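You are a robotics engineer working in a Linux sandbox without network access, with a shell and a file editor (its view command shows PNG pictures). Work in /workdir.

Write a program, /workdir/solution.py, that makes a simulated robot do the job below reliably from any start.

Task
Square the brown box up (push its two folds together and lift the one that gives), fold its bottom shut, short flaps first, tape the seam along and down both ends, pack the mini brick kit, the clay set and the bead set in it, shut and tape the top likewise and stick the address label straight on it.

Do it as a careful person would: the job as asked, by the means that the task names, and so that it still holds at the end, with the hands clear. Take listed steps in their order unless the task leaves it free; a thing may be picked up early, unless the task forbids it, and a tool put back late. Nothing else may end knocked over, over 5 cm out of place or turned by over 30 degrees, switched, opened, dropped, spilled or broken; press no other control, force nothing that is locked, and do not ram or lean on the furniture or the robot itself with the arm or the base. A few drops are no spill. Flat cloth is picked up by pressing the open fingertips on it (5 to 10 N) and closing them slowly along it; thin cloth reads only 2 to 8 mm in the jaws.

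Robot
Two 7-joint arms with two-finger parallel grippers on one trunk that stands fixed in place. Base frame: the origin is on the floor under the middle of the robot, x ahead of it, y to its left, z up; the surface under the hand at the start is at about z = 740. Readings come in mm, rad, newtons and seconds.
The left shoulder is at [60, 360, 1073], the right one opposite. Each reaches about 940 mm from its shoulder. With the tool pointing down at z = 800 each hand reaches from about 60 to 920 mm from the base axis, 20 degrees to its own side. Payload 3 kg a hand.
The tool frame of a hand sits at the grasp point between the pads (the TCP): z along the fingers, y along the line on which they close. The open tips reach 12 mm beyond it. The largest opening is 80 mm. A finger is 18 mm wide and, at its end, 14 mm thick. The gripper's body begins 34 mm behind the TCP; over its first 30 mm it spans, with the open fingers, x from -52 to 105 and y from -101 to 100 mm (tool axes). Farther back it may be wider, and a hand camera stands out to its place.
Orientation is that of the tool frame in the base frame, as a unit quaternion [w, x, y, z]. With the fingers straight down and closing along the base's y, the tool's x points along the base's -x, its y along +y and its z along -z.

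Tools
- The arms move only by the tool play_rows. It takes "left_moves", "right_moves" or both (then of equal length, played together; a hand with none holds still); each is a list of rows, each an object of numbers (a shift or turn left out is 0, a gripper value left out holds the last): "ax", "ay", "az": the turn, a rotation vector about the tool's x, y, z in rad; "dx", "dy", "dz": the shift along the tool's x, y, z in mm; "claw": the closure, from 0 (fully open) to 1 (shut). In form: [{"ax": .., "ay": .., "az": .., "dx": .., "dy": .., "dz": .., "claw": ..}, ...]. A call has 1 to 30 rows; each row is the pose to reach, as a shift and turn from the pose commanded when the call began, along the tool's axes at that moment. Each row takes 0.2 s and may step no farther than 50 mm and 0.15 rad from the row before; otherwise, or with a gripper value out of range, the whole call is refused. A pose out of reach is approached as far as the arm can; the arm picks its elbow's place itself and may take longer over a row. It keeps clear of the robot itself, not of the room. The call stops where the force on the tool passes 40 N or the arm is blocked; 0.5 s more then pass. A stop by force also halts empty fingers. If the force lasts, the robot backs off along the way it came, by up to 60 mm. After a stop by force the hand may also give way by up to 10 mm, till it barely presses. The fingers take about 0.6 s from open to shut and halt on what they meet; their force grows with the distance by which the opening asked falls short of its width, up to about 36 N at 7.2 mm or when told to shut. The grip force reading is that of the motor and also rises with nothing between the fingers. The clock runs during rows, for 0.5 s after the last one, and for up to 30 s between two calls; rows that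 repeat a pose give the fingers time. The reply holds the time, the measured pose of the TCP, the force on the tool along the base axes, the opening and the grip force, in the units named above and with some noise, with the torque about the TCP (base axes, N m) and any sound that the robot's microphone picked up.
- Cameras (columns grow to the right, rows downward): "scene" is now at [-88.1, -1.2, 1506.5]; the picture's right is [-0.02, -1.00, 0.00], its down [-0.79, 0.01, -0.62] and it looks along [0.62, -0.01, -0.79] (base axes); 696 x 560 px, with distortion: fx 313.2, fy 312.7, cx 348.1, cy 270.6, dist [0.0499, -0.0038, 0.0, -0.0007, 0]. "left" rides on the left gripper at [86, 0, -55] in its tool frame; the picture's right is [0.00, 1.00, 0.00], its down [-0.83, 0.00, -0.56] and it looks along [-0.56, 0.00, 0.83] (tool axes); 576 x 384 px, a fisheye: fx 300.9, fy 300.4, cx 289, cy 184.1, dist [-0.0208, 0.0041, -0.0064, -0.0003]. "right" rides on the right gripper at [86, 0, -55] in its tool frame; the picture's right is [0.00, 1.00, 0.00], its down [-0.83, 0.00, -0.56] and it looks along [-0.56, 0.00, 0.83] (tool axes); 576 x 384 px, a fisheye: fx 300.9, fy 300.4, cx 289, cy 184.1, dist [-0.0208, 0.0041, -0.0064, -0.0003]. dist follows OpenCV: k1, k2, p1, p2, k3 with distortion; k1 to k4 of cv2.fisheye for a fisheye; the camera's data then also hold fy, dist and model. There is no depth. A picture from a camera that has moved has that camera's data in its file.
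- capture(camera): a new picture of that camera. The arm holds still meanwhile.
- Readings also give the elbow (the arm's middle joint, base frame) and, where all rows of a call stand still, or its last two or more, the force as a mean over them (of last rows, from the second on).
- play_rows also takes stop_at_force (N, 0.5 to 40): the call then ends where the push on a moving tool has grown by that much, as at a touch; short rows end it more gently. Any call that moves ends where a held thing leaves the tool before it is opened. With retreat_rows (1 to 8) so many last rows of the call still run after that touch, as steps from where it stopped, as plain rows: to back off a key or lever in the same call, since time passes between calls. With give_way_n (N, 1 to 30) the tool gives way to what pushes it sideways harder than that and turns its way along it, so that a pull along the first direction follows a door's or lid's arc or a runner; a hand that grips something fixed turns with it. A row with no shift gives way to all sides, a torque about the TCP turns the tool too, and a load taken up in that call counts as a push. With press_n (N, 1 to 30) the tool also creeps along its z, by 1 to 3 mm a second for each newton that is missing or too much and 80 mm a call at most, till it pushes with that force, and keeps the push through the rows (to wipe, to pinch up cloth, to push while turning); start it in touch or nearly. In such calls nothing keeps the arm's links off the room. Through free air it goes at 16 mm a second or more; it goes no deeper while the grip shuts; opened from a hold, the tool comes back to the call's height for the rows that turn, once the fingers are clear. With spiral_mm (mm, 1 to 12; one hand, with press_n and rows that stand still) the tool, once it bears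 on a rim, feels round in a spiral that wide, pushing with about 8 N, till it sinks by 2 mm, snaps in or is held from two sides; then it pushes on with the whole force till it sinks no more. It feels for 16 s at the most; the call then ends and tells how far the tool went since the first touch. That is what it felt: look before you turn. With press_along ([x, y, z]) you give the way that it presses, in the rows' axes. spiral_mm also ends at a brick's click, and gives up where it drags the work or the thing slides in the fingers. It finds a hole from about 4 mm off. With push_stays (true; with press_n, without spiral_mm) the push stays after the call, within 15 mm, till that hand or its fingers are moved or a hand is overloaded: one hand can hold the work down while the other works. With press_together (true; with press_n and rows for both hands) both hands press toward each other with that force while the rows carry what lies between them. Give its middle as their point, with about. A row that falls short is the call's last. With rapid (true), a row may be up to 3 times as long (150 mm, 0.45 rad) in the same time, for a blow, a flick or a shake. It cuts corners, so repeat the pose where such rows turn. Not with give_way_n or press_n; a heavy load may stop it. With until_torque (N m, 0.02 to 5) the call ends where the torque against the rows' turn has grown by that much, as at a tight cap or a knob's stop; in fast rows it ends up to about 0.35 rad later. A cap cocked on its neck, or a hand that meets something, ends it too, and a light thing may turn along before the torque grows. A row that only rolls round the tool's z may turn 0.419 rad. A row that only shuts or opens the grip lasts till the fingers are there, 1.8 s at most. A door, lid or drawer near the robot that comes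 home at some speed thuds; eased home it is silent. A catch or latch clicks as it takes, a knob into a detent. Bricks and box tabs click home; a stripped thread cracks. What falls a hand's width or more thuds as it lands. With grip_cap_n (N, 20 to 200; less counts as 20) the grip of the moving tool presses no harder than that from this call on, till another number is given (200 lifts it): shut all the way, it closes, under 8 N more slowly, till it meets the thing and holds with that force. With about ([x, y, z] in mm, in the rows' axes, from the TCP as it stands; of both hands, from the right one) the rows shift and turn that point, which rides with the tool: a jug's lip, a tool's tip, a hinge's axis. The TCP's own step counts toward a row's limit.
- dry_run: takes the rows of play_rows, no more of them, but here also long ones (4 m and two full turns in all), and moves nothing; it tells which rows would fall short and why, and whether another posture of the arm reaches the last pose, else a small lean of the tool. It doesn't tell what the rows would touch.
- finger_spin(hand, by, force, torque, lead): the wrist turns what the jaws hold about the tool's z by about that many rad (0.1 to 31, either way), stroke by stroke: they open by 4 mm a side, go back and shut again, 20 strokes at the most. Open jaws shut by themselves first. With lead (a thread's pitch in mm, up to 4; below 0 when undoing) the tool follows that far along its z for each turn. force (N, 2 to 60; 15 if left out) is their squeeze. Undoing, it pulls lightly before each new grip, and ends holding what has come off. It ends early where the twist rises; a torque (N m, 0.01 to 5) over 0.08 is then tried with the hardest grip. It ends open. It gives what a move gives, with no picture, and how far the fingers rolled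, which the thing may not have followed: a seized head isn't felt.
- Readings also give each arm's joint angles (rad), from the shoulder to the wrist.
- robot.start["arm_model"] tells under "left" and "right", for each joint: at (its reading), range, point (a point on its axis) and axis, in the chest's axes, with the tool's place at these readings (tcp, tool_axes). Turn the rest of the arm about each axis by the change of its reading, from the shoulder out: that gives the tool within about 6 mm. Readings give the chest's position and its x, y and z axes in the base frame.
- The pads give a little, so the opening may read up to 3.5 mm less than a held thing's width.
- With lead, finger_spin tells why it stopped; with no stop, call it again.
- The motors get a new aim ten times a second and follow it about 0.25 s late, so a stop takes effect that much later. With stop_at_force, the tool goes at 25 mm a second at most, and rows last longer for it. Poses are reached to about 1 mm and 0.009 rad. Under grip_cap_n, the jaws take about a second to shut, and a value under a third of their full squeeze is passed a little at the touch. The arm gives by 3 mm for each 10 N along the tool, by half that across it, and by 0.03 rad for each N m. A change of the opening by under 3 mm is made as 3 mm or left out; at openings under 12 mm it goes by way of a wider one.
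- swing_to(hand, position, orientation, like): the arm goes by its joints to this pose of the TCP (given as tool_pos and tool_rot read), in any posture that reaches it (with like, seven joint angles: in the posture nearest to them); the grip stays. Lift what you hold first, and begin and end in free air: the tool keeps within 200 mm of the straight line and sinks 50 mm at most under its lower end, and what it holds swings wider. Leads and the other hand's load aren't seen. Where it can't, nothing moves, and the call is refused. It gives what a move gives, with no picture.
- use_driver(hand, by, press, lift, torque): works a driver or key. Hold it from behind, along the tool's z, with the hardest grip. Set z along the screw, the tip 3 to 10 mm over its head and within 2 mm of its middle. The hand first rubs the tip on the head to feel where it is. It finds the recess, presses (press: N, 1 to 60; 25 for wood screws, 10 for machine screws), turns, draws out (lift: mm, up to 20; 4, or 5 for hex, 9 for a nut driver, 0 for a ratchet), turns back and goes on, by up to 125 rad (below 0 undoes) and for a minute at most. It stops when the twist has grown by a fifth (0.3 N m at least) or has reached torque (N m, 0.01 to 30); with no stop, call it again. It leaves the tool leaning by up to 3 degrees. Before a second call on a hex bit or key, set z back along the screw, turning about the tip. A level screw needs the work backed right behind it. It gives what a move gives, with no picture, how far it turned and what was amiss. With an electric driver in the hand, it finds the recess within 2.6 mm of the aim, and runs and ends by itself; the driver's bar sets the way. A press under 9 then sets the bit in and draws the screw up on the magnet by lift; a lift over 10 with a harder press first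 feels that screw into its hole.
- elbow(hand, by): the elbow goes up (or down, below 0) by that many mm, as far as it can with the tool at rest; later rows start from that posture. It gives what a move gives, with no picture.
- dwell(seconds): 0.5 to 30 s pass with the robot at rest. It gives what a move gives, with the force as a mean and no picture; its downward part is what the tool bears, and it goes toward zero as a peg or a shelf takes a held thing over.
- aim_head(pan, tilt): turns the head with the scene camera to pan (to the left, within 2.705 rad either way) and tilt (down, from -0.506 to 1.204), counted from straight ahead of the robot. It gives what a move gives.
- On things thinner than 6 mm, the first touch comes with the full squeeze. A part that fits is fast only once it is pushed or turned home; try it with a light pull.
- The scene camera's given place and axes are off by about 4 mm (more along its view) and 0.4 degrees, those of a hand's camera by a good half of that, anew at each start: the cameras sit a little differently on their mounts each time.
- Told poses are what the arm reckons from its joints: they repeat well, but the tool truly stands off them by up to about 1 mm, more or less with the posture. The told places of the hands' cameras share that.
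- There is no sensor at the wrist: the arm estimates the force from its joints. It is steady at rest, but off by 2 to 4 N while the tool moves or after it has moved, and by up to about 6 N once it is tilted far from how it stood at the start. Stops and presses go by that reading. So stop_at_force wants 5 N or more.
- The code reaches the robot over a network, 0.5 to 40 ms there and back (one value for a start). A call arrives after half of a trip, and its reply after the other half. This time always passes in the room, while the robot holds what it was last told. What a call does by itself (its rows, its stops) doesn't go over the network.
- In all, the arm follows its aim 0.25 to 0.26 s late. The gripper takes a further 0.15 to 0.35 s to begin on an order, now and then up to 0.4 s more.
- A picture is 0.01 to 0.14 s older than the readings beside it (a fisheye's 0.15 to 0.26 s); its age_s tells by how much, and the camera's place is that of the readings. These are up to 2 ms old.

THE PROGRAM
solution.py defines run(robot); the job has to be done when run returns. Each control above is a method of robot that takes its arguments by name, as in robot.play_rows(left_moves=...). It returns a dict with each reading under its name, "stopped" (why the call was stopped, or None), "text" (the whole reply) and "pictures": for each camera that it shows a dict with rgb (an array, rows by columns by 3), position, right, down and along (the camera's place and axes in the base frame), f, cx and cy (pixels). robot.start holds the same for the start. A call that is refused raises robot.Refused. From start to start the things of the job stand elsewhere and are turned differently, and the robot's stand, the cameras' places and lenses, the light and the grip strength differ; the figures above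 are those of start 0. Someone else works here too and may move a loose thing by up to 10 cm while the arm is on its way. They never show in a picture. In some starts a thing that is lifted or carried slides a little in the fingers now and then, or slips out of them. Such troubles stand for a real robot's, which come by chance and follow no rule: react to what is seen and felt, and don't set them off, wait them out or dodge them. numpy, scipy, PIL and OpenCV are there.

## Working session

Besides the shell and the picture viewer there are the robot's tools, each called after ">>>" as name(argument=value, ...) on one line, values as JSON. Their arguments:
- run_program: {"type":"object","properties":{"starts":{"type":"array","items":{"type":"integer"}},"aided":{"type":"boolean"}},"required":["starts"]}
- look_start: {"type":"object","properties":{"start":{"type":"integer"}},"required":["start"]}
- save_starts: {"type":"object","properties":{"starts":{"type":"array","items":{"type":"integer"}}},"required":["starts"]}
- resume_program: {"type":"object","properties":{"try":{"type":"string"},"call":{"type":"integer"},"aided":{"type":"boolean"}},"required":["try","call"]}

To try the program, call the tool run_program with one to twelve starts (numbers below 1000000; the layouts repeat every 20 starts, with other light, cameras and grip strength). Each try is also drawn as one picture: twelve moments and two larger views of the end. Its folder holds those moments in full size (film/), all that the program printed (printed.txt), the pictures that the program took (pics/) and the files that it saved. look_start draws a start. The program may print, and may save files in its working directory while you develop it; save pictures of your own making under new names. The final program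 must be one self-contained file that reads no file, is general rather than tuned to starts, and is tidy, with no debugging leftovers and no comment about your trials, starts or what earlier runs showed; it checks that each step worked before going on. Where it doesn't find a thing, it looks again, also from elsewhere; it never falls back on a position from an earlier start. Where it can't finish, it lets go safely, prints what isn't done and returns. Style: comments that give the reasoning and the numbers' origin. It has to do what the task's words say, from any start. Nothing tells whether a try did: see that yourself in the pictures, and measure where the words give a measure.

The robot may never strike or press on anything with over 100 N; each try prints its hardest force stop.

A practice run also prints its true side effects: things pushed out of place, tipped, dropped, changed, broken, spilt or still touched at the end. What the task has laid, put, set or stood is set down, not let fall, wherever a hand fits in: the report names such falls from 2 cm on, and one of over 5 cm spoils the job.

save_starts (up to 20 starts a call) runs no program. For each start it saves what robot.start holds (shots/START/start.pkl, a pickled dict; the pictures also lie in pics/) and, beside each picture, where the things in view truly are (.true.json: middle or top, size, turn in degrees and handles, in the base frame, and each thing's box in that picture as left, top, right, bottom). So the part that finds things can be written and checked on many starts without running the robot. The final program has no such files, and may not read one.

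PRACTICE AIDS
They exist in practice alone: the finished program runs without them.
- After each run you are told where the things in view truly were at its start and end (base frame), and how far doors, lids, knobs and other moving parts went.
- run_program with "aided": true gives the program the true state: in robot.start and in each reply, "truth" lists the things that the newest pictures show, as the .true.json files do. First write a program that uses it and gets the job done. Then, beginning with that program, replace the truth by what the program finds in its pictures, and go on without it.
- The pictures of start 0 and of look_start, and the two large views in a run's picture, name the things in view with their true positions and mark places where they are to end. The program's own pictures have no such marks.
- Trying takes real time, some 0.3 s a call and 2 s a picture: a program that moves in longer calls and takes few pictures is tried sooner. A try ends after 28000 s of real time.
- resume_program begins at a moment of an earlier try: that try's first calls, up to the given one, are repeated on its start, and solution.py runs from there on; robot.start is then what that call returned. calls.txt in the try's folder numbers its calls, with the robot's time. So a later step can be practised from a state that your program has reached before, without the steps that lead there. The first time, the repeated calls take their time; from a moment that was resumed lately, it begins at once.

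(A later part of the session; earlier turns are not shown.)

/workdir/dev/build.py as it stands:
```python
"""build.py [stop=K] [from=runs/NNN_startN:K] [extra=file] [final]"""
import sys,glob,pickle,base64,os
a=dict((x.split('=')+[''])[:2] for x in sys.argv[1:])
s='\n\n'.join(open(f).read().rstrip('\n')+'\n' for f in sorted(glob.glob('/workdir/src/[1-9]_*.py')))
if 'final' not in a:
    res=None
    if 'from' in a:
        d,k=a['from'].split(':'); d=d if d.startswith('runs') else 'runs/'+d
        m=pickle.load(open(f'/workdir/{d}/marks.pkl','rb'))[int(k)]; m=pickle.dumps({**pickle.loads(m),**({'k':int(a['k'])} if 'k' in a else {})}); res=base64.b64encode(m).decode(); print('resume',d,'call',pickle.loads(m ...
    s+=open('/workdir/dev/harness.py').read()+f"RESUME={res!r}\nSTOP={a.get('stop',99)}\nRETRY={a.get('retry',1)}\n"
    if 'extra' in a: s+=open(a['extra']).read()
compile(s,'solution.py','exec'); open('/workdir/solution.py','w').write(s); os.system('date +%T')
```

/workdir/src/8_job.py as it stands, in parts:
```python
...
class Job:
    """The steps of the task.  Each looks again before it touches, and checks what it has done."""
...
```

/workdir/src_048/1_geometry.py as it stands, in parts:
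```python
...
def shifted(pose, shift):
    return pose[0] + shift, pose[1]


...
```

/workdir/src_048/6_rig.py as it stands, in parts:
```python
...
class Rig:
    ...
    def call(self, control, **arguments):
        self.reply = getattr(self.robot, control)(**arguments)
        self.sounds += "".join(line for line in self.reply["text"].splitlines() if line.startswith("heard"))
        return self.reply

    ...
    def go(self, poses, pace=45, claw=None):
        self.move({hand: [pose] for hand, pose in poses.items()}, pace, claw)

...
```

View /workdir/runs/049_start58/film.png

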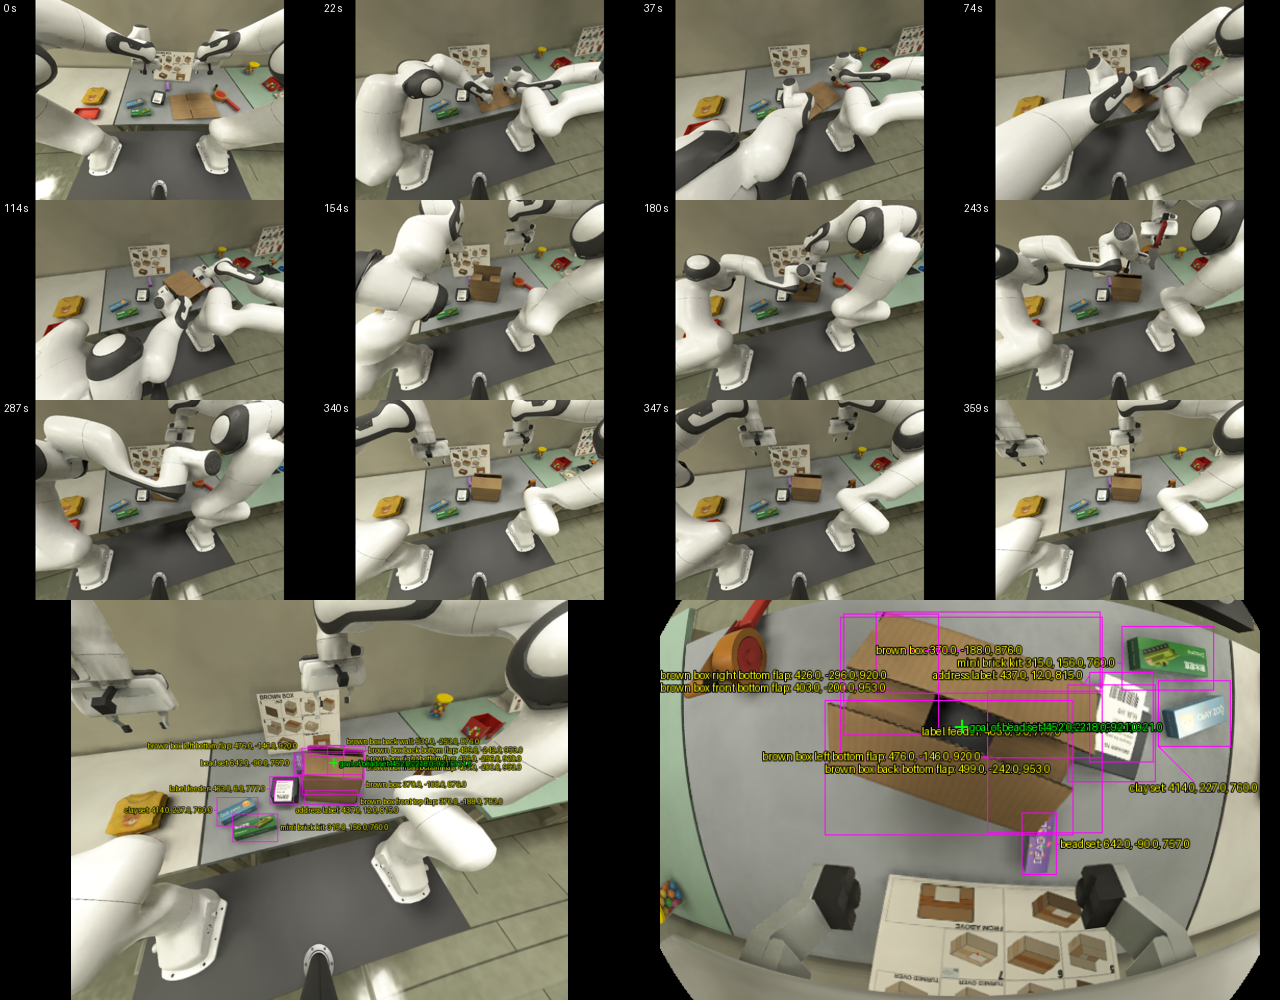

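```bash
cd /workdir; cat > dev/x7.py <<'E'
def start_tape(self):
    rig=self.rig; take=rig.aim["right"]
    try:
        for k in range(1,17): rig.go({"right":shifted(take,Z*25*k)},25)
        for k in range(15,0,-1): rig.go({"right":shifted(take,Z*25*k)},25)
    except Stopped: rig.call("dwell",seconds=1)
Job.start_tape=start_tape
E
python dev/build.py from=048_start58:8 stop=9 retry=0 extra=dev/x7.py
```

```text
04:11:30
resume runs/048_start58 call 160
```

```bash
cd /workdir; ls; wc -l src/*; cat src/1_geometry.py src/2_arms.py
```

```text
dev
log.txt
m.png
m2.png
pics
runs
shots
solution.py
src
src_047
src_048
start0
   123 src/1_geometry.py
   128 src/2_arms.py
   176 src/3_vision.py
   254 src/4_things.py
   363 src/5_paths.py
   250 src/6_rig.py
   147 src/7_plan.py
   703 src/8_job.py
  2144 total
"""Square, close, tape, pack and label a cardboard box with two arms.

Lengths are mm, angles degrees (joints rad), forces N, all in the base frame.  A pose is a pair
(position, rotation matrix).  A place is (x, y, yaw) on the table.
"""
import contextlib
import itertools
import math
import re

import cv2
import numpy as np
from scipy.spatial.distance import cdist
from scipy.spatial.transform import Rotation

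X, Y, Z = np.eye(3)
HANDS = ("left", "right")
TABLE = 740.0


class Trouble(Exception):
    """A step did not work and cannot be mended."""


# ---------------------------------------------------------------------------------- geometry
def vec(*parts):
    return np.array(parts, float)


def norm(v):
    return float(np.linalg.norm(v))


def unit(v):
    return np.asarray(v, float) / norm(v)


def cosd(angle):
    return math.cos(math.radians(angle))


def sind(angle):
    return math.sin(math.radians(angle))


def wrap(angle, period=360):
    return (angle + period / 2) % period - period / 2


def apart(place, other):
    """How far two places differ, a degree counting as 2 mm."""
    return math.hypot(*(place - other)[:2], 2 * wrap(place[2] - other[2]))


def heading(yaw):
    return vec(cosd(yaw), sind(yaw), 0)


def yaw_of(v):
    return math.degrees(math.atan2(v[1], v[0]))


def turn(axis, angle):
    return Rotation.from_rotvec(unit(axis) * math.radians(angle)).as_matrix()


def rotvec(R):
    return Rotation.from_matrix(R).as_rotvec()


def lean(toward, angle=0.0):
    """Fingers down, tipped by `angle` toward a level direction; the camera is on the other side."""
    z = toward * sind(angle) - Z * cosd(angle)
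    x = -toward * cosd(angle) - Z * sind(angle)
    return np.column_stack([x, np.cross(z, x), z])


def put(point, R, spot):
    """The pose with orientation R in which `spot` (tool axes) is at `point`."""
    return point - R @ spot, R


def blend(a, b, share):
    return (a[0] + (b[0] - a[0]) * share,
            a[1] @ Rotation.from_rotvec(rotvec(a[1].T @ b[1]) * share).as_matrix())


def subdivide(paths, shift, swing):
    """Cuts the hands' paths into the same number of steps of at most `shift` mm and `swing` rad."""
    out = {hand: [path[0]] for hand, path in paths.items()}
    for ends in zip(*(zip(path, path[1:]) for path in paths.values())):
        n = max(1, math.ceil(max(max(norm(b[0] - a[0]) / shift, norm(rotvec(a[1].T @ b[1])) / swing)
                                 for a, b in ends) - 1e-6))
        for hand, (a, b) in zip(paths, ends):
            out[hand] += [blend(a, b, (k + 1) / n) for k in range(n)]
    return out


def raised(pose, height):
    return vec(pose[0][0], pose[0][1], max(pose[0][2], height)), pose[1]


def shifted(pose, shift):
    return pose[0] + shift, pose[1]


def brick(xs, ys, zs):
    """The corners of an axis-parallel block."""
    return np.array(list(itertools.product(xs, ys, zs)), float)


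def drum(x, y, radius, zs):
    """Corners that stand for an upright cylinder."""
    return np.array([(x + radius * cosd(a), y + radius * sind(a), z)
                     for a in range(0, 360, 15) for z in zs])


def placed(parts, place):
    """Parts given about a point on the table, moved to `place`."""
    R = turn(Z, place[2])
    return [part @ R.T + (place[0], place[1], TABLE) for part in parts]


# ---------------------------------------------------------------------------------- the arms
# Balls (x, y, z, radius; tool axes) that wrap the gripper's body, camera and wrist.
HAND_BALLS = np.array([(0, 70, -70, 38), (0, -70, -70, 38), (0, 0, -70, 46), (90, 0, -65, 22),
                       (0, 0, -125, 55), (0, 0, -175, 58), (0, 0, -235, 55)], float)
MAST = vec(-200, 0)


class Arm:
    """One arm's kinematics, for many postures at once.

    The robot follows rows with the least joint motion, so where a path takes the joints depends on
    the posture it starts from.  Playing the path here first shows which postures stay off the limits.
    """

    def __init__(self, start, hand):
        model = start["arm_model"][hand]
        chest, origin = np.array(start["chest axes"]).T, np.array(start["chest position"])
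        self.zero = np.array(model["at"])
        self.low, self.high = np.array(model["range"]).T
        self.points = np.array(model["point"]) @ chest.T + origin
        self.axes = np.array([unit(a) for a in model["axis"]]) @ chest.T
        self.tcp = chest @ model["tcp"] + origin
        self.tool = Rotation.from_matrix(chest @ np.array(model["tool_axes"]).T).as_matrix()
        self.cross = np.array([np.cross(np.eye(3), a) for a in self.axes])

    def forward(self, q):
        """TCP, tool axes, joint points and joint axes of the postures q."""
        angle = (q - self.zero)[..., None, None]
        turns = np.eye(3) + np.sin(angle) * self.cross + (1 - np.cos(angle)) * (self.cross @ self.cross)
        R = turns[:, 0]
        points, axes = [np.broadcast_to(self.points[0], (len(q), 3))], [R @ self.axes[0]]
        for j in range(1, 7):
            points.append(points[-1] + R @ (self.points[j] - self.points[j - 1]))
            axes.append(R @ self.axes[j])
            R = R @ turns[:, j]
        tcp = points[-1] + R @ (self.tcp - self.points[6])
        return tcp, R @ self.tool, np.stack(points, 1), np.stack(axes, 1)

    def approach(self, q, pose, damping=1e-4):
        """One least-motion step toward a pose; also the miss (m or rad) before that step."""
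        tcp, R, points, axes = self.forward(q)
        twist = pose[1] @ R.transpose(0, 2, 1)
        sine = (twist - twist.transpose(0, 2, 1))[:, (2, 0, 1), (1, 2, 0)] / 2
        size = np.linalg.norm(sine, axis=1) + 1e-12
        angle = np.arctan2(size, (np.trace(twist, axis1=1, axis2=2) - 1) / 2)
        miss = np.hstack([(pose[0] - tcp) / 1000, sine * (angle / size)[:, None]])
        jacobian_t = np.concatenate([np.cross(axes, tcp[:, None] - points) / 1000, axes], 2)
        gram = jacobian_t.transpose(0, 2, 1) @ jacobian_t + damping * np.eye(6)
        step = (jacobian_t @ np.linalg.solve(gram, miss[..., None]))[..., 0]
        step *= np.minimum(1, 0.5 / (np.abs(step).max(1, keepdims=True) + 1e-9))
        return np.clip(q + step, self.low, self.high), np.abs(miss).max(1)

    def postures(self, pose, tries=140):
        """A spread of the postures that reach a pose."""
        q = self.low + (self.high - self.low) * np.random.default_rng(0).uniform(0.1, 0.9, (tries, 7))
        for k in range(28):
            q, miss = self.approach(q, pose, 1e-2 if k < 18 else 1e-5)
        found = np.zeros((0, 7))
        for posture in q[miss < 1e-3]:
            if (np.abs(found - posture).max(1) > 0.12).all():
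                found = np.vstack([found, posture])
        return found

    def follow(self, q, poses):
        """Plays a path of short steps from the postures q.  Gives each one's ease and its postures along the way.

        Ease is the least distance (rad) to a joint limit; it is cut where joints race (near a
        singularity), where the elbow hangs low over the table and where the path is not reached.
        """
        ease, trail = np.full(len(q), 0.5), []
        for pose in poses:
            before = q
            for _ in range(2):
                q = self.approach(q, pose)[0]
            tcp, _, points, _ = self.forward(q)
            room = np.minimum(q - self.low, self.high - q)
            room[:, 3] = np.minimum(room[:, 3], q[:, 3] - 0.47)  # there the arm is straight
            room[:, 5] = np.minimum(room[:, 5], abs(q[:, 5]) - 0.1)  # past a straight wrist, postures are unforeseeable
            ease = np.minimum.reduce([ease, room.min(1), 0.75 - 1.5 * np.abs(q - before).max(1),
                                      0.6 - np.linalg.norm(tcp - pose[0], axis=1) / 3, (points[:, 3, 2] - 1000) / 200])
            trail.append(q)
        return ease, np.array(trail)

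    def balls(self, q):
        """Centres (one row of them for each posture) and radii of balls that wrap the arm."""
        tcp, R, points, axes = self.forward(q)
        shoulder, elbow, wrist = points[:, 1], points[:, 3], points[:, 5]
        back = axes[:, 4] * np.sign(((elbow - wrist) * axes[:, 4]).sum(1, keepdims=True))
        links = [shoulder - Z * 110, shoulder - Z * 220, wrist + back * 300, wrist + back * 210]
        links += [shoulder + (points[:, 2] - shoulder) * share for share in (0.35, 0.7)]
        for side in (1, -1):  # the joints' housings stand out along their axes
            links += [shoulder + side * 60 * axes[:, 1], elbow + side * 58 * axes[:, 3],
                      wrist + side * 35 * axes[:, 5], wrist + back * 105 + side * 35 * axes[:, 5]]
        hand = tcp[:, None] + np.einsum("nij,kj->nki", R, HAND_BALLS[:, :3])
        return np.concatenate([np.stack(links, 1), hand], 1), np.r_[[63] * len(links), HAND_BALLS[:, 3]]

    def elbow_room(self, trail):
        """Like ease, but from the head's mast and the arm's own shoulder; near those the robot swings the elbow off."""
        centres, radii = self.balls(trail.reshape(-1, 7))
        shoulder, outer = [0, 1, 6, 10], [2, 3, 8, 9, *range(12, 21)]
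        mast = (np.linalg.norm(centres[..., :2] - MAST, axis=2) - radii).min(1)
        own = (np.linalg.norm(centres[:, outer, None] - centres[:, None, shoulder], axis=3)
               - radii[outer, None] - radii[shoulder]).min((1, 2))
        return np.minimum(mast - 30, own - 10).reshape(len(trail), -1).min(0) / 170


def gaps(left, right):
    """The least distance between the arms for each pair of postures; centres are by (step, posture, ball)."""
    least = np.inf
    for a, b in zip(left[0], right[0]):
        spans = cdist(a.reshape(-1, 3), b.reshape(-1, 3)).reshape(*a.shape[:2], *b.shape[:2])
        least = np.minimum(least, (spans - left[1][:, None, None] - right[1]).min((1, 3)))
    return least


def hand_points(opening):
    """Points (tool axes) that cover the fingers, the gripper's body, its camera and the wrist."""
    inner = opening / 2
    ring = np.array([(cosd(a), sind(a), 0) for a in range(0, 360, 30)])
    return np.vstack([
        brick((-9, 9), (-inner - 14, -inner, inner, inner + 14), (12, -5)),
        brick((-10, 10), (-inner - 25, inner + 25), (-25,)),
        brick((-25, 25), np.linspace(-101, 101, 7), (-37, -70, -105)),
        brick((-52,), (-16, 16), (-45, -85)),
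        brick((50, 75, 105), (-12, 12), (-50, -80)),
        ring * 70 - Z * 130, ring * 62 - Z * 200, ring * 62 - Z * 270])
```

```bash
cd /workdir; cat src/5_paths.py src/6_rig.py
```

```text
# ---------------------------------------------------------------------------------- the paths
# Each function gives poses, most of them for both hands as {hand: [pose, ...]}.  The planner checks
# the very poses that are played later.
TOE, HEEL = vec(-9, 0, 12), vec(9, 0, 12)  # the fingertips' edges away from the camera and on its side
SIDES = {"left": 1, "right": -1}           # the left hand takes the box's +u end and its near side
HOME = {"left": (vec(490, 120, 1120), lean(X, -20)), "right": (vec(500, -440, 1120), lean(X, -20))}


class Laden(dict):
    """Paths on which both hands hold one load, so that neither arm may get stuck."""


def both(poses):
    """From a list of {hand: pose} to {hand: list of poses}."""
    return {hand: [pose[hand] for pose in poses] for hand in poses[0]}


def alone(hand, path):
    """Paths for one hand at work and the other 300 mm or more to its side."""
    other = HANDS[1 - HANDS.index(hand)]
    outward = SIDES[other] * Y
    crowding = max((p - HOME[other][0]) @ outward for p, _ in path) + 300
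    return {hand: path, other: [shifted(HOME[other], outward * max(crowding, 0))] * len(path)}


def vantage(place, hand):
    """A hand beside a place, from where its camera looks down on it."""
    x = min(place[0] + 55, 540)
    return vec(x, place[1] + SIDES[hand] * 240, 1130), lean(X, (place[0] + 55 - x) / 6 - 20)


def folds(place, angle=FLAT_ANGLE, squeeze=0.0, height=0.0):
    """Fingers at the two folds of the flat box at `place`, as it opens to a parallelogram of `angle`.

    A push on a board's outer corner holds the box shut, one on the crease opens it.  So the left
    fingers lean forward and put their edge on the crease, 3.5 mm over the table, and the right ones
    lean back, off the lower corner.  The right fold rises straight up and the left one is pushed under
    it, so that the hands and the box keep to the patch of table that the flat box covered.  Meanwhile
    it is held just off the table, on which it would wedge.  From 80 degrees on, the left wall leans on that
    gripper's body instead of its fingers, so that the box is past upright (about 103 degrees) at `angle` 90.
    """
    u = heading(place[2])
    height += np.interp(angle, (7, 14, 45, 80), (0, 4, 4, 0))
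    left = vec(place[0], place[1], TABLE + height) + u * (FLAT_LONG - min(170 * (1 - cosd(angle)), 130) - squeeze / 2)
    tip = float(np.interp(angle, (35, 70), (8, 28)))  # keeps the gripper's body off the rising wall
    back, below = (float(np.interp(angle, (10, 45, 90), values)) for values in ((10, 0, 0), (7, 7, 12)))
    span = 240 + 170 * cosd(angle) + 2 * BOARD * sind(angle) + 10 * sind(back) - squeeze
    return {"left": put(left + Z * (0.7 + 18 * sind(tip)), lean(-u, tip), TOE),
            "right": put(left - u * span + Z * (BOARD + 170 * sind(angle) - below), lean(u, -back), TOE)}


def on_flat(place, height):
    """Both hands' fingertips over the flat box's walls, to slide it by."""
    u = heading(place[2])
    return {hand: put(vec(place[0], place[1], TABLE + 10 + height) + s * u * 110, lean(-s * u), 12 * Z)
            for hand, s in SIDES.items()}


def opened(place):
    """Where `folds` leaves the box."""
    centre = vec(place[0], place[1], 0) + heading(place[2]) * (FLAT_LONG - 130 - HALF_LONG)
    return Box((centre[0], centre[1], place[2]), 90)


def overfold(box, sunk=0.0):
    """The right hand's body rides on the top wall and shears the lying box over to 135 degrees.

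    It begins `sunk` mm lower than the top of the square box, as the walls already lean.
    """
    foot = vec(box.place[0], box.place[1], TABLE) - box.u * (HALF_LONG - BOARD)
    heights = np.interp(range(0, 41, 5), (0, 25, 40), (139 - sunk, 135, 126))
    return [(foot + box.u * (2.5 * tip - 13) + Z * up, lean(box.u, -tip)) for tip, up in zip(range(0, 41, 5), heights)]


def stepping_back(pose, box):
    """The left hand's way out from under the leaning box."""
    return [shifted(pose, box.u * 30 + Z * 15), shifted(pose, box.u * 110 + Z * 270)]


def squaring(place):
    """The hands' whole way from over the flat box till its creases are set."""
    paths = both([folds(place, squeeze=-16, height=height) for height in (110, 0)]
                 + [folds(place, angle) for angle in range(15, 91, 15)])
    shear, away = overfold(opened(place)), stepping_back(paths["left"][-1], opened(place))
    return {"left": paths["left"] + away + away[-1:] * len(shear), "right": paths["right"] + shear[:1] * 2 + shear}


class Carry:
    """The box between the fingertips of both hands, on its way from one place and tilt to another.

    The hands lean in by 43 degrees, the least that keeps their bodies off the end walls, and roll with
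    the box about its long axis.  `spot` is the point of the end wall that they hold (across, along the
    tube): as high as it can be at both ends of the way, which keeps the hands above the other things.
    """

    SPOTS = {(90, 180): (-35, -15), (180, 90): (-35, -15), (90, 0): (-45, 26)}
    CLAW = 0.62
    LIFT = TABLE + 255  # turning, the flaps' corners sweep a circle of 163 mm, which has to pass over the feeder

    def __init__(self, box, goal, roll):
        self.box, self.goal, self.roll = box, goal, roll
        self.spot = self.SPOTS[box.tilt, goal.tilt]

    def hands(self, share, gap, rise=0.0, height=None):
        """Both hands when that share of the way is done, `gap` off the walls."""
        centre = self.box.centre + (self.goal.centre - self.box.centre) * share
        centre[2] = (centre[2] if height is None else height) + rise
        u = heading(self.box.place[2] + (self.goal.place[2] - self.box.place[2]) * share)
        tilt = (self.goal.tilt - self.box.tilt) * share
        point = centre + turn(u, self.box.tilt + tilt) @ (np.cross(u, Z) * self.spot[0] + Z * self.spot[1])
        return {hand: put(point + s * u * (HALF_LONG + gap), turn(u, self.roll + tilt) @ lean(-s * u, 43), TOE)
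                for hand, s in SIDES.items()}

    def arrive(self):
        return [self.hands(0, 45, 110), self.hands(0, 16, 25), self.hands(0, 8)]

    def travel(self, gap):
        return [self.hands(share, gap, height=self.LIFT) for share in np.linspace(0, 1, 7)] + [self.hands(1, gap, 12)]

    def leave(self, share):
        return [self.hands(share, 12), self.hands(share, 18, 25), self.hands(share, 45, 110)]

    def whole(self):
        return Laden(both(self.arrive() + self.travel(0) + self.leave(1)))


def first_hold(place):
    """The hands' way to the ends of the box that was squared at `place`."""
    box = opened(place)
    return Laden(both(Carry(box, box.moved(box.place, 180), -20).arrive()))


def pinch_flap(box, hand, end, height=0.0):
    """A hand astride the upper edge of its own long flap of the upright box, the camera toward one end."""
    return (box.centre - SIDES[hand] * box.v * (HALF_WIDE - BOARD / 2) + Z * (LONG_HINGE + FLAP - 10 + height),
            lean(end * box.u))


def on_flap(angle, radius, thickness=BOARD / 2):
    """(inward, up) from a flap's crease to a point on its outer face, when it is folded in by `angle`."""
    return radius * sind(angle) - thickness * cosd(angle), radius * cosd(angle) + thickness * sind(angle)


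def short_flaps(box, track):
    """Open hands, upright, whose inner fingers follow a track (inward, up) from the short flaps' creases."""
    crease = box.centre + Z * SHORT_HINGE
    return [{hand: put(crease + s * box.u * (HALF_LONG - BOARD / 2 - inward) + Z * up, lean(box.v), vec(0, -s * 54, 12))
             for hand, s in SIDES.items()} for inward, up in track]


def far_flap(box, track):
    """The right hand, whose fingertips follow a track (inward, up) from the far long flap's crease.

    It leans away more and more, which leaves the left hand room to come down on the seam.
    """
    crease = box.centre + Z * LONG_HINGE + box.v * (HALF_WIDE - BOARD / 2) - box.u * 55
    return [put(crease - box.v * inward + Z * up, lean(-box.v, np.interp(inward, (-30, 30), (30, 42))), TOE)
            for inward, up in track]


# Fingertips go round with a flap instead of sliding on it: rubber on card grips too well to slide under load.
SHORT_TRACK = [(-20, 125), (-9, 55), (8, 54), (22, 46), (33, 30), (37, 12), (37, 0), (35, -12)]
DEEP_TRACK = [(33, -24), (30, -30), (26, -33), (22, -35)]  # on to 170 degrees: a crease gives back 42 % of its fold
LONG_TRACK = [(-45, 115), (-9, 58), (10, 56), (28, 45), (42, 25), (46, 9)]
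# A splayed flap is taken from below: the fingertips come in so low that they miss its edge, then rise under it.
SCOOP_TRACK = [(-110, 110), (-102, -24), (-73, -24)] + [on_flap(angle, radius) for angle, radius in (
    (-92, 73), (-74, 73), (-56, 73), (-38, 72), (-20, 68), (-2, 62))] + LONG_TRACK[2:]


def splay(box):
    """Both hands bend the long flaps outward from inside, and then rise off them.

    They begin leaning, which keeps the wrists apart, and end upright, which keeps the cameras off the flaps.
    """
    track = [(-60, 170, 16), (14, 115, 16), (13, 56, 16)]
    track += [(*on_flap(-angle, np.interp(angle, (10, 60), (54, 46)), -2), max(0, 16 - angle / 3))
              for angle in (10, 30, 50, 70, 90, 110, 130, 145)]
    crease = box.centre + Z * LONG_HINGE
    return [{hand: put(crease - s * box.v * (HALF_WIDE - BOARD / 2 - inward) + Z * up, lean(s * box.v, tip), HEEL)
             for hand, s in SIDES.items()} for inward, up, tip in track + [(-34, -24, 0), (-40, -5, 0), (-40, 60, 0)]]


def over_short_flaps(box, height):
    """The open left hand with a finger on the end of each short flap, leaning away from the far side."""
    return put(box.centre + Z * (SHORT_HINGE + height) - box.v * 42, lean(box.v, 20), TOE)


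def near_flap(box, angle, press=0.0):
    """The open left hand with one finger on the near long flap and one past its edge, as the flap stands at `angle`.

    When the flap is down, the second finger lies on the far flap, so one hand holds both.  The hand
    leans to the near side by 38 degrees, under the right arm that will reach across for the taping.
    """
    crease = box.centre + Z * (LONG_HINGE - press) - box.v * (HALF_WIDE - BOARD / 2) - box.u * 52
    across, normal = box.v * sind(angle) + Z * cosd(angle), Z * sind(angle) - box.v * cosd(angle)
    y = box.u * cosd(20) + across * sind(20)
    z = lean(box.v * cosd(20) - box.u * sind(20), 38)[:, 2]
    z = unit(z - y * (y @ z))
    x = np.cross(y, z)
    radius = np.interp(angle, (-108, -30, 0, 45, 90), (96, 86, 80, 84, 93))  # the first finger stays 12 mm inside the edge
    return put(crease + across * radius + normal * (BOARD / 2 + 9 * abs(x @ normal)), np.column_stack([x, y, z]), 12 * Z)


def near_way(box):
    """The left hand's way to the near flap, standing or splayed, and round with it till it is nearly down."""
    if not box.splayed:
        poses = [near_flap(box, angle) for angle in (-8, 12, 34, 52, 52, 64, 75, 85)]
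        return [shifted(poses[0], Z * 50 - box.v * 25)] + poses
    poses = [near_flap(box, angle) for angle in (-108, *range(-90, 76, 15), 85)]
    return [shifted(poses[0], Z * 135 - box.v * 35), shifted(poses[0], -box.v * 30)] + poses


def long_flaps(box):
    """The right hand folds the far flap and holds it while the left one brings the near flap down.

    The empty box would slide away from one hand, so standing flaps are begun together.  Splayed ones
    take turns, and the left hand holds the short flaps down till the far one lies on them.
    """
    right, left = far_flap(box, LONG_TRACK), near_way(box)
    if box.splayed:
        right = far_flap(box, SCOOP_TRACK[:1] + SCOOP_TRACK)
        left = [over_short_flaps(box, height) for height in [55] + [0] * len(SCOOP_TRACK) + [110]] + left
    return {"left": left, "right": right + right[-1:] * (len(left) - len(right))}


def beside_seam(box, height):
    """The left hand on the near flap, clear of the 60 mm wide gun that runs along the seam."""
    return put(box.top - box.v * 58 + box.u * 10 + Z * height, lean(box.v, 45), HEEL)


# The gun's weight can turn it in the fingers till its handle lies under the camera, 18.5 degrees from
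# square.  So it is taken with the hand already leaning that way.
GUN_GRASP = (GUN_GRIP, lean(X, 17.5))
LEG = 49  # the tape goes this far down each end: nearly half-way, where the other side's tape ends


def gun_pose(box, along, up, pitch):
    """The hand that holds the gun with its roller's axis `along` the seam (from the middle) and `up` from the top.

    The gun runs from the +u end to the -u end.  `pitch` is the angle between its handle and that way.
    """
    x, y = box.u * cosd(pitch) - Z * sind(pitch), box.u * sind(pitch) + Z * cosd(pitch)
    R = np.column_stack([x, y, np.cross(x, y)])
    return box.top - box.u * along + Z * up + R @ (GUN_GRASP[0] - GUN_ROLLER), R @ GUN_GRASP[1]


def grasp_at(place, grasp):
    """A pose given in a thing's axes, when that thing lies at `place`."""
    R = turn(Z, place[2])
    return vec(place[0], place[1], TABLE) + R @ grasp[0], R @ grasp[1]


def gun_aloft(box, along):
    """The gun hanging beyond the seam and swung out a little: within reach, yet 35 mm off the hand on the flaps."""
    position, R = gun_pose(box, along, 110, 90)
    return position + box.v * 28, turn(box.u, -15) @ R


def gun_way(box, place):
    """The hand that holds the gun, from its place on the table till it hangs beside the box.

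    Held level, the gun's weight has a lever of 80 mm in the fingers, which is too much for a weak grip.
    So it is tipped up while its front end stays just over the table, and is carried hanging.  The hand
    draws back meanwhile, to stay in reach.
    """
    take = grasp_at(place, GUN_GRASP)
    ahead, back = 154 - GUN_GRIP[0], np.clip(take[0][0] - 400, 0, 160)
    tipped = [(vec(GUN_GRIP[0] - back * pitch / 65, GUN_GRIP[1], 16 + ahead * sind(pitch) + GUN_GRIP[2] * cosd(pitch)),
               turn(Y, pitch) @ GUN_GRASP[1]) for pitch in (0, 20, 42, 65)]
    return [take] + [grasp_at(place, pose) for pose in tipped] + [gun_aloft(box, 200)]


def set_grasp(thing, place, end, others):
    """How a set at `place` is held across its middle, with the camera toward one end; and the room that leaves.

    The big ones are held by only their top 11 mm, as that lets them reach farthest into the box.  The
    hand is rolled a little where that keeps its body off a neighbour.
    """
    width = SETS[thing.name][2]
    grasps = [(Z * up, turn(X, roll) @ lean(end * X))
              for up in ((26, 35) if thing.name == "bead set" else (41,)) for roll in (0, 6, -6)]
    rooms = [min(others.room(swept([grasp_at(place, grasp)], hand_points(width + 14))), 5) for grasp in grasps]
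    return grasps[np.argmax(rooms)], max(rooms)


def into_box(box, name, grasp, end, height):
    """The hand that holds a set `height` over the place where it lets go.

    The gripper's body is wider than the box, so the two big sets are lowered till it meets the rim.
    They go side by side, with the hand rolled by 7 degrees so that the body's inner end dips into the
< truncated lines 291-337 >
... """
    out = heading(place[2])
    tip = vec(place[0], place[1], TABLE + FEEDER_HEIGHT) + out * (LABEL_LENGTH / 2 - PINCH)
    return [edge_on(tip + out * back + Z * up, -out, 42, side) for back, up in (
        (40, 60), (40, 0), (0, 0), (-5, 17), (-10, 31), (-17, 48), (-25, 72), (-28, 120), (-28, 215))]


def label_middle(box):
    """The leaflet shows the label along the seam, in the middle of one flap."""
    return box.top - box.v * 43


def laying(box, hand, side):
    """The label hangs from the fingers till its far end touches, and is laid back from there.

    After the eighth pose the fingers open and slip off its end.  At 55 degrees the gripper's body just
    passes the box's end.
    """
    back = SIDES[hand] * box.u
    return [edge_on(label_middle(box) + back * along + Z * up, -back, 55, side) for along, up in (
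        (-20, 140), (-20, 100), (-18, 90), (-6, 82), (6, 70), (16, 56), (24, 42), (30, 27),
        (38, 23), (48, 22), (65, 24), (75, 60))]


def on_label(box, end, along, height):
    """Upright fingers, side by side across the label."""
    return put(label_middle(box) + box.u * along + Z * height, lean(end * box.u), 12 * Z)
# ---------------------------------------------------------------------------------- the robot
class Stopped(Trouble):
    """The robot ended a move early."""


class Rig:
    """The robot, commanded in poses of the base frame."""

    TRAVEL = 1130  # hands cross the table and change posture this high, 110 mm over the standing box

    def __init__(self, robot):
        self.robot, self.reply = robot, robot.start
        self.arms = {hand: Arm(robot.start, hand) for hand in HANDS}
        self.aim = {hand: self.pose(hand) for hand in HANDS}
        self.first = {hand: self.joints(hand)[0] for hand in HANDS}
        self.casts = {}   # each camera's picture of the table's grey
        self.shifts = {}  # corrections to the cameras' told places
        self.sounds = ""

    def call(self, control, **arguments):
        self.reply = getattr(self.robot, control)(**arguments)
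        self.sounds += "".join(line for line in self.reply["text"].splitlines() if line.startswith("heard"))
        return self.reply

    def pose(self, hand):
        w, x, y, z = self.reply[hand + "_tool_rot"]
        return np.array(self.reply[hand + "_tool_pos"]), Rotation.from_quat([x, y, z, w]).as_matrix()

    def joints(self, hand):
        return np.array([self.reply[hand + "_joint angles"]])

    def force(self, hand):
        return np.array(self.reply[hand + "_ft_force"])

    def torque(self, hand):
        return np.array(self.reply[hand + "_wrist_torque"])

    def opening(self, hand):
        return self.reply[hand + "_grip_width"]

    def rows(self, hand, poses, claw=None):
        """Poses as the robot takes them: shifts and turns from the hand's aim."""
        origin, axes = self.aim[hand]
        return [dict(zip(("dx", "dy", "dz", "ax", "ay", "az", "claw"),
                         map(float, [*axes.T @ (p - origin), *rotvec(axes.T @ R), *[claw] * (claw is not None)])))
                for p, R in poses]

    def move(self, paths, pace=45, claw=None, **options):
        """Plays {hand: [pose, ...]} at no more than `pace` mm a row (0.2 s).  `claw` may differ by hand."""
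        claws = claw if isinstance(claw, dict) else dict.fromkeys(HANDS, claw)
        steps = subdivide({hand: [self.aim[hand], *path] for hand, path in paths.items()}, pace, 0.14)
        for first in range(1, max(map(len, steps.values())), 30):
            batch = {hand: poses[first:first + 30] for hand, poses in steps.items()}
            reply = self.call("play_rows", **{hand + "_moves": self.rows(hand, poses, claws[hand])
                                              for hand, poses in batch.items()}, **options)
            self.aim.update({hand: poses[-1] for hand, poses in batch.items()})
            if reply["stopped"] or "out of reach" in reply["text"]:
                self.aim.update({hand: self.pose(hand) for hand in (HANDS if reply["stopped"] else batch)})
                raise Stopped(reply["stopped"] or "a pose was out of reach")

    def go(self, poses, pace=45, claw=None):
        self.move({hand: [pose] for hand, pose in poses.items()}, pace, claw)

    def grip(self, hand, claw, force=200):
        self.move({hand: [self.aim[hand]] * 2}, claw=claw, grip_cap_n=force)

    def feel(self, poses, push, goal, depths):
        """Goes to poses(depth), depth by depth, till push() has grown by `goal`.  Gives that depth, or None."""
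        before = push()
        for depth in depths:
            self.go(poses(depth))
            if push() - before >= goal:
                return depth
        return None

    # ------------------------------------------------------------------------------ postures
    def overhead(self, hand, pose, height=TRAVEL):
        """A pose raised to the travelling height, and drawn in where the arm could not reach it there."""
        position, R = raised(pose, height)
        reach = position - R[:, 2] * 250 - self.arms[hand].points[1]  # from the shoulder to the wrist, 740 mm at the most
        spare = math.sqrt(max(720 ** 2 - reach[2] ** 2, 0)) / norm(reach[:2])
        return position + vec(*reach[:2], 0) * min(spare - 1, 0), R

    def scores(self, paths, entering, staying):
        """The ease of playing paths side by side, for each left posture with each right one; and those postures.

        A hand that is `entering` comes to its path from above, as it stands (None) or after a swing.  One
        that is `staying` goes on from where it is.  Any other is free to choose its posture later.
        """
        steps = subdivide({hand: [self.aim[hand] if hand in staying else self.overhead(hand, path[0]), *path]
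                           for hand, path in paths.items()}, 40, 0.14)
        lead = subdivide({hand: [self.aim[hand], steps[hand][0]] for hand in entering}, 40, 0.14)
        count, waiting = max(map(len, steps.values())), max(map(len, lead.values()), default=0)
        eases, postures, hopeful, balls = {}, {}, {}, {}
        for hand, arm in self.arms.items():
            now = self.joints(hand)
            ease, starts, trail = vec(0.5), [None], np.tile(now, (count, 1, 1))
            if hand in staying:
                ease, trail = arm.follow(now, steps[hand])
                ease = vec(0.5) if entering else ease  # it has no choice, so it is only in the other's way
            elif hand in entering:
                lead_ease, way = arm.follow(now, lead[hand])
                starts = np.vstack([way[-1], arm.postures(steps[hand][0])])
                ease, trail = arm.follow(starts, steps[hand])
                ease[0] = min(ease[0], lead_ease[0])
                # A swing takes time and is less foreseeable, so it has to be clearly better.
                ease[1:] -= np.clip(ease[1:], 0, 0.5) * (0.4 + 0.03 * np.abs(starts[1:] - now).sum(1))
                starts = [None, *starts[1:]]
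            elif hand in paths:
                starts = np.vstack([now, arm.postures(steps[hand][0])])
                ease, trail = arm.follow(starts, steps[hand])
            if isinstance(paths, Laden):
                ease = np.minimum(ease, np.maximum(arm.elbow_room(trail[::2]), 0.01))
            trail = np.concatenate([np.tile(now, (waiting, len(ease), 1)), trail])
            if hand in entering:
                trail[:waiting, 0] = way[:, 0]
            hopeful[hand] = ease > min(ease.max(), 0) - 0.05
            centres, radii = arm.balls(trail[::2, hopeful[hand]].reshape(-1, 7))
            eases[hand], postures[hand] = ease, starts
            balls[hand] = centres.reshape(-1, hopeful[hand].sum(), len(radii), 3), radii
        score = np.minimum.outer(eases["left"], eases["right"])
        if entering or staying or len(paths) == 2:
            room = np.full(score.shape, -9.0)  # the robot stops by itself where these balls come within 30 mm
            room[np.ix_(hopeful["left"], hopeful["right"])] = (gaps(balls["left"], balls["right"]) - 30) / 100
            score = np.minimum(score, room)
        return score + 1e-3 * np.add.outer(eases["left"], eases["right"]), postures

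    def choices(self, paths, entering=(), staying=()):
        """Ways to play paths, the best first: (ease, {hand: posture to swing to beforehand, or None}).

        `paths` may be a list of such, which the left hand plays from one posture while the right one changes its own.
        """
        first, *others = paths if isinstance(paths, list) else [paths]
        score, postures = self.scores(first, entering, staying)
        for other in others:
            score = np.minimum(score, self.scores(other, entering, staying)[0].max(1, keepdims=True))
        order = np.dstack(np.unravel_index(np.argsort(-score, axis=None), score.shape))[0]
        return [(score[i, j], {"left": postures["left"][i], "right": postures["right"][j]}) for i, j in order]

    def swing(self, hand, pose, posture):
        x, y, z, w = map(float, Rotation.from_matrix(pose[1]).as_quat())
        reply = self.call("swing_to", hand=hand, position=pose[0].tolist(), orientation=[w, x, y, z],
                          like=posture.tolist())
        self.aim[hand] = self.pose(hand) if reply["stopped"] else pose
        if reply["stopped"]:
            raise Stopped(reply["stopped"])

    def jams(self, paths):
        """The hands whose arms the robot itself foresees getting stuck on these paths, which the model here can miss."""
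        for shift, swing in ((45, 0.15), (70, 0.22), (100, 0.3), (180, 0.6), (400, 1.2)):
            steps = subdivide({hand: [self.aim[hand], *path] for hand, path in paths.items()}, shift, swing)
            if max(map(len, steps.values())) <= 31:
                break
        text = self.robot.dry_run(**{hand + "_moves": self.rows(hand, poses[1:31]) for hand, poses in steps.items()})["text"]
        if len(paths) == 2 and "meet the other arm" in text:
            return HANDS
        return [hand for hand in paths if re.search(hand + r" hand would fall short[^\n]*at its end", text)]

    def enter(self, paths, claw=None, hands=HANDS, staying=()):
        """Brings the hands over the starts of their paths, in postures from which these can be played."""
        ahead = paths[0] if isinstance(paths, list) else paths
        above = {hand: self.overhead(hand, ahead[hand][0]) for hand in hands if hand in ahead}
        self.rise(above)
        refused, jamming = [], []

        def untried(postures):
            """No swing that was refused, and not the same postures as when the arms would have jammed."""
            def alike(hand, q):
                return np.abs((self.joints(hand) if postures[hand] is None else postures[hand]) - q).max() < 0.3

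            return not (any(postures[hand] is not None and alike(hand, q) for hand, q in refused)
                        or any(all(alike(hand, q) for hand, q in stuck.items()) for stuck in jamming))

        for attempt in range(9):
            ease, postures = next((option for option in self.choices(paths, above, staying) if untried(option[1])), (-1, {}))
            try:
                if attempt == 0 and ease < 0 or attempt == 4:
                    self.untangle(above)
                    refused = []
                elif ease > -0.15:
                    swings = [hand for hand in above if postures[hand] is not None]
                    if len(swings) < len(above):
                        self.go({hand: pose for hand, pose in above.items() if hand not in swings}, claw=claw)
                    for hand in swings:
                        refused.append((hand, postures[hand]))
                        self.swing(hand, above[hand], postures[hand])
                        refused.pop()
                    if swings and claw is not None:
                        self.go(above, claw=claw)
                    stuck = {hand: self.joints(hand) for hand in self.jams({hand: ahead[hand] for hand in (*above, *staying)})
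                             if hand in above}
                    if not stuck or len(jamming) > 2:
                        return
                    jamming.append(stuck)
            except (Stopped, self.robot.Refused):
                continue
        if not jamming:
            raise Trouble("the arms find no posture for the next step")

    def rise(self, hands):
        """Lifts the hands to the travelling height; less where the arms would jam, but clear of the standing box."""
        if all(self.aim[hand][0][2] > self.TRAVEL - 1 for hand in hands):
            return
        for height in (self.TRAVEL, 1080, 1040, 1000):
            paths = {hand: [raised(self.aim[hand], 950), self.overhead(hand, self.aim[hand], height)] for hand in hands}
            if self.choices(paths, staying=hands)[0][0] > 0:
                break
        try:
            self.move(paths)
        except Stopped:
            if min(self.aim[hand][0][2] for hand in hands) < 980:
                raise

    def untangle(self, hands):
        """Takes the hands out to their own sides, with the elbows up as the robot started.

        The robot refuses a swing for which it finds no way; from another place it mostly finds one.
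        """
        self.rise(hands)
        for hand in hands:
            side = vec(470, SIDES[hand] * 330 - 100, self.TRAVEL)
            for via in (side, side + (90, 0, 60), side + (0, SIDES[hand] * 150, 120), None):
                try:
                    self.swing(hand, (side, lean(X)), self.first[hand])
                    break
                except (Stopped, self.robot.Refused):
                    if via is not None:
                        with contextlib.suppress(Stopped):
                            self.go({hand: (via, self.aim[hand][1])})

    # ------------------------------------------------------------------------------ cameras
    def look(self, *cameras):
        """New views.  The robot's own parts are masked out of them."""
        views = []
        for camera in cameras:
            picture = self.robot.capture(camera=camera)["pictures"][camera]
            balls = [(vec(60, y, 780), 110) for y in (360, -360)]  # the arms' feet
            for hand, arm in self.arms.items():
                if hand != camera:
                    centres, radii = arm.balls(self.joints(hand))
                    balls += zip(centres[0], radii + 14)
                (tcp, R), half = self.pose(hand), self.opening(hand) / 2
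                balls += [(tcp + R @ (0, side * (half + y), z), radius) for side in (1, -1)
                          for y, z, radius in ((7, 4, 17), (13, -12, 19), (17, -27, 21))]
                balls += [(tcp + R @ (0, y, -63), 40) for y in range(-90, 91, 20)]
            views.append(View(picture, balls, self.casts.get(camera), self.shifts.get(camera, 0.0)))
            self.casts.setdefault(camera, views[-1].grey)
        return views
```

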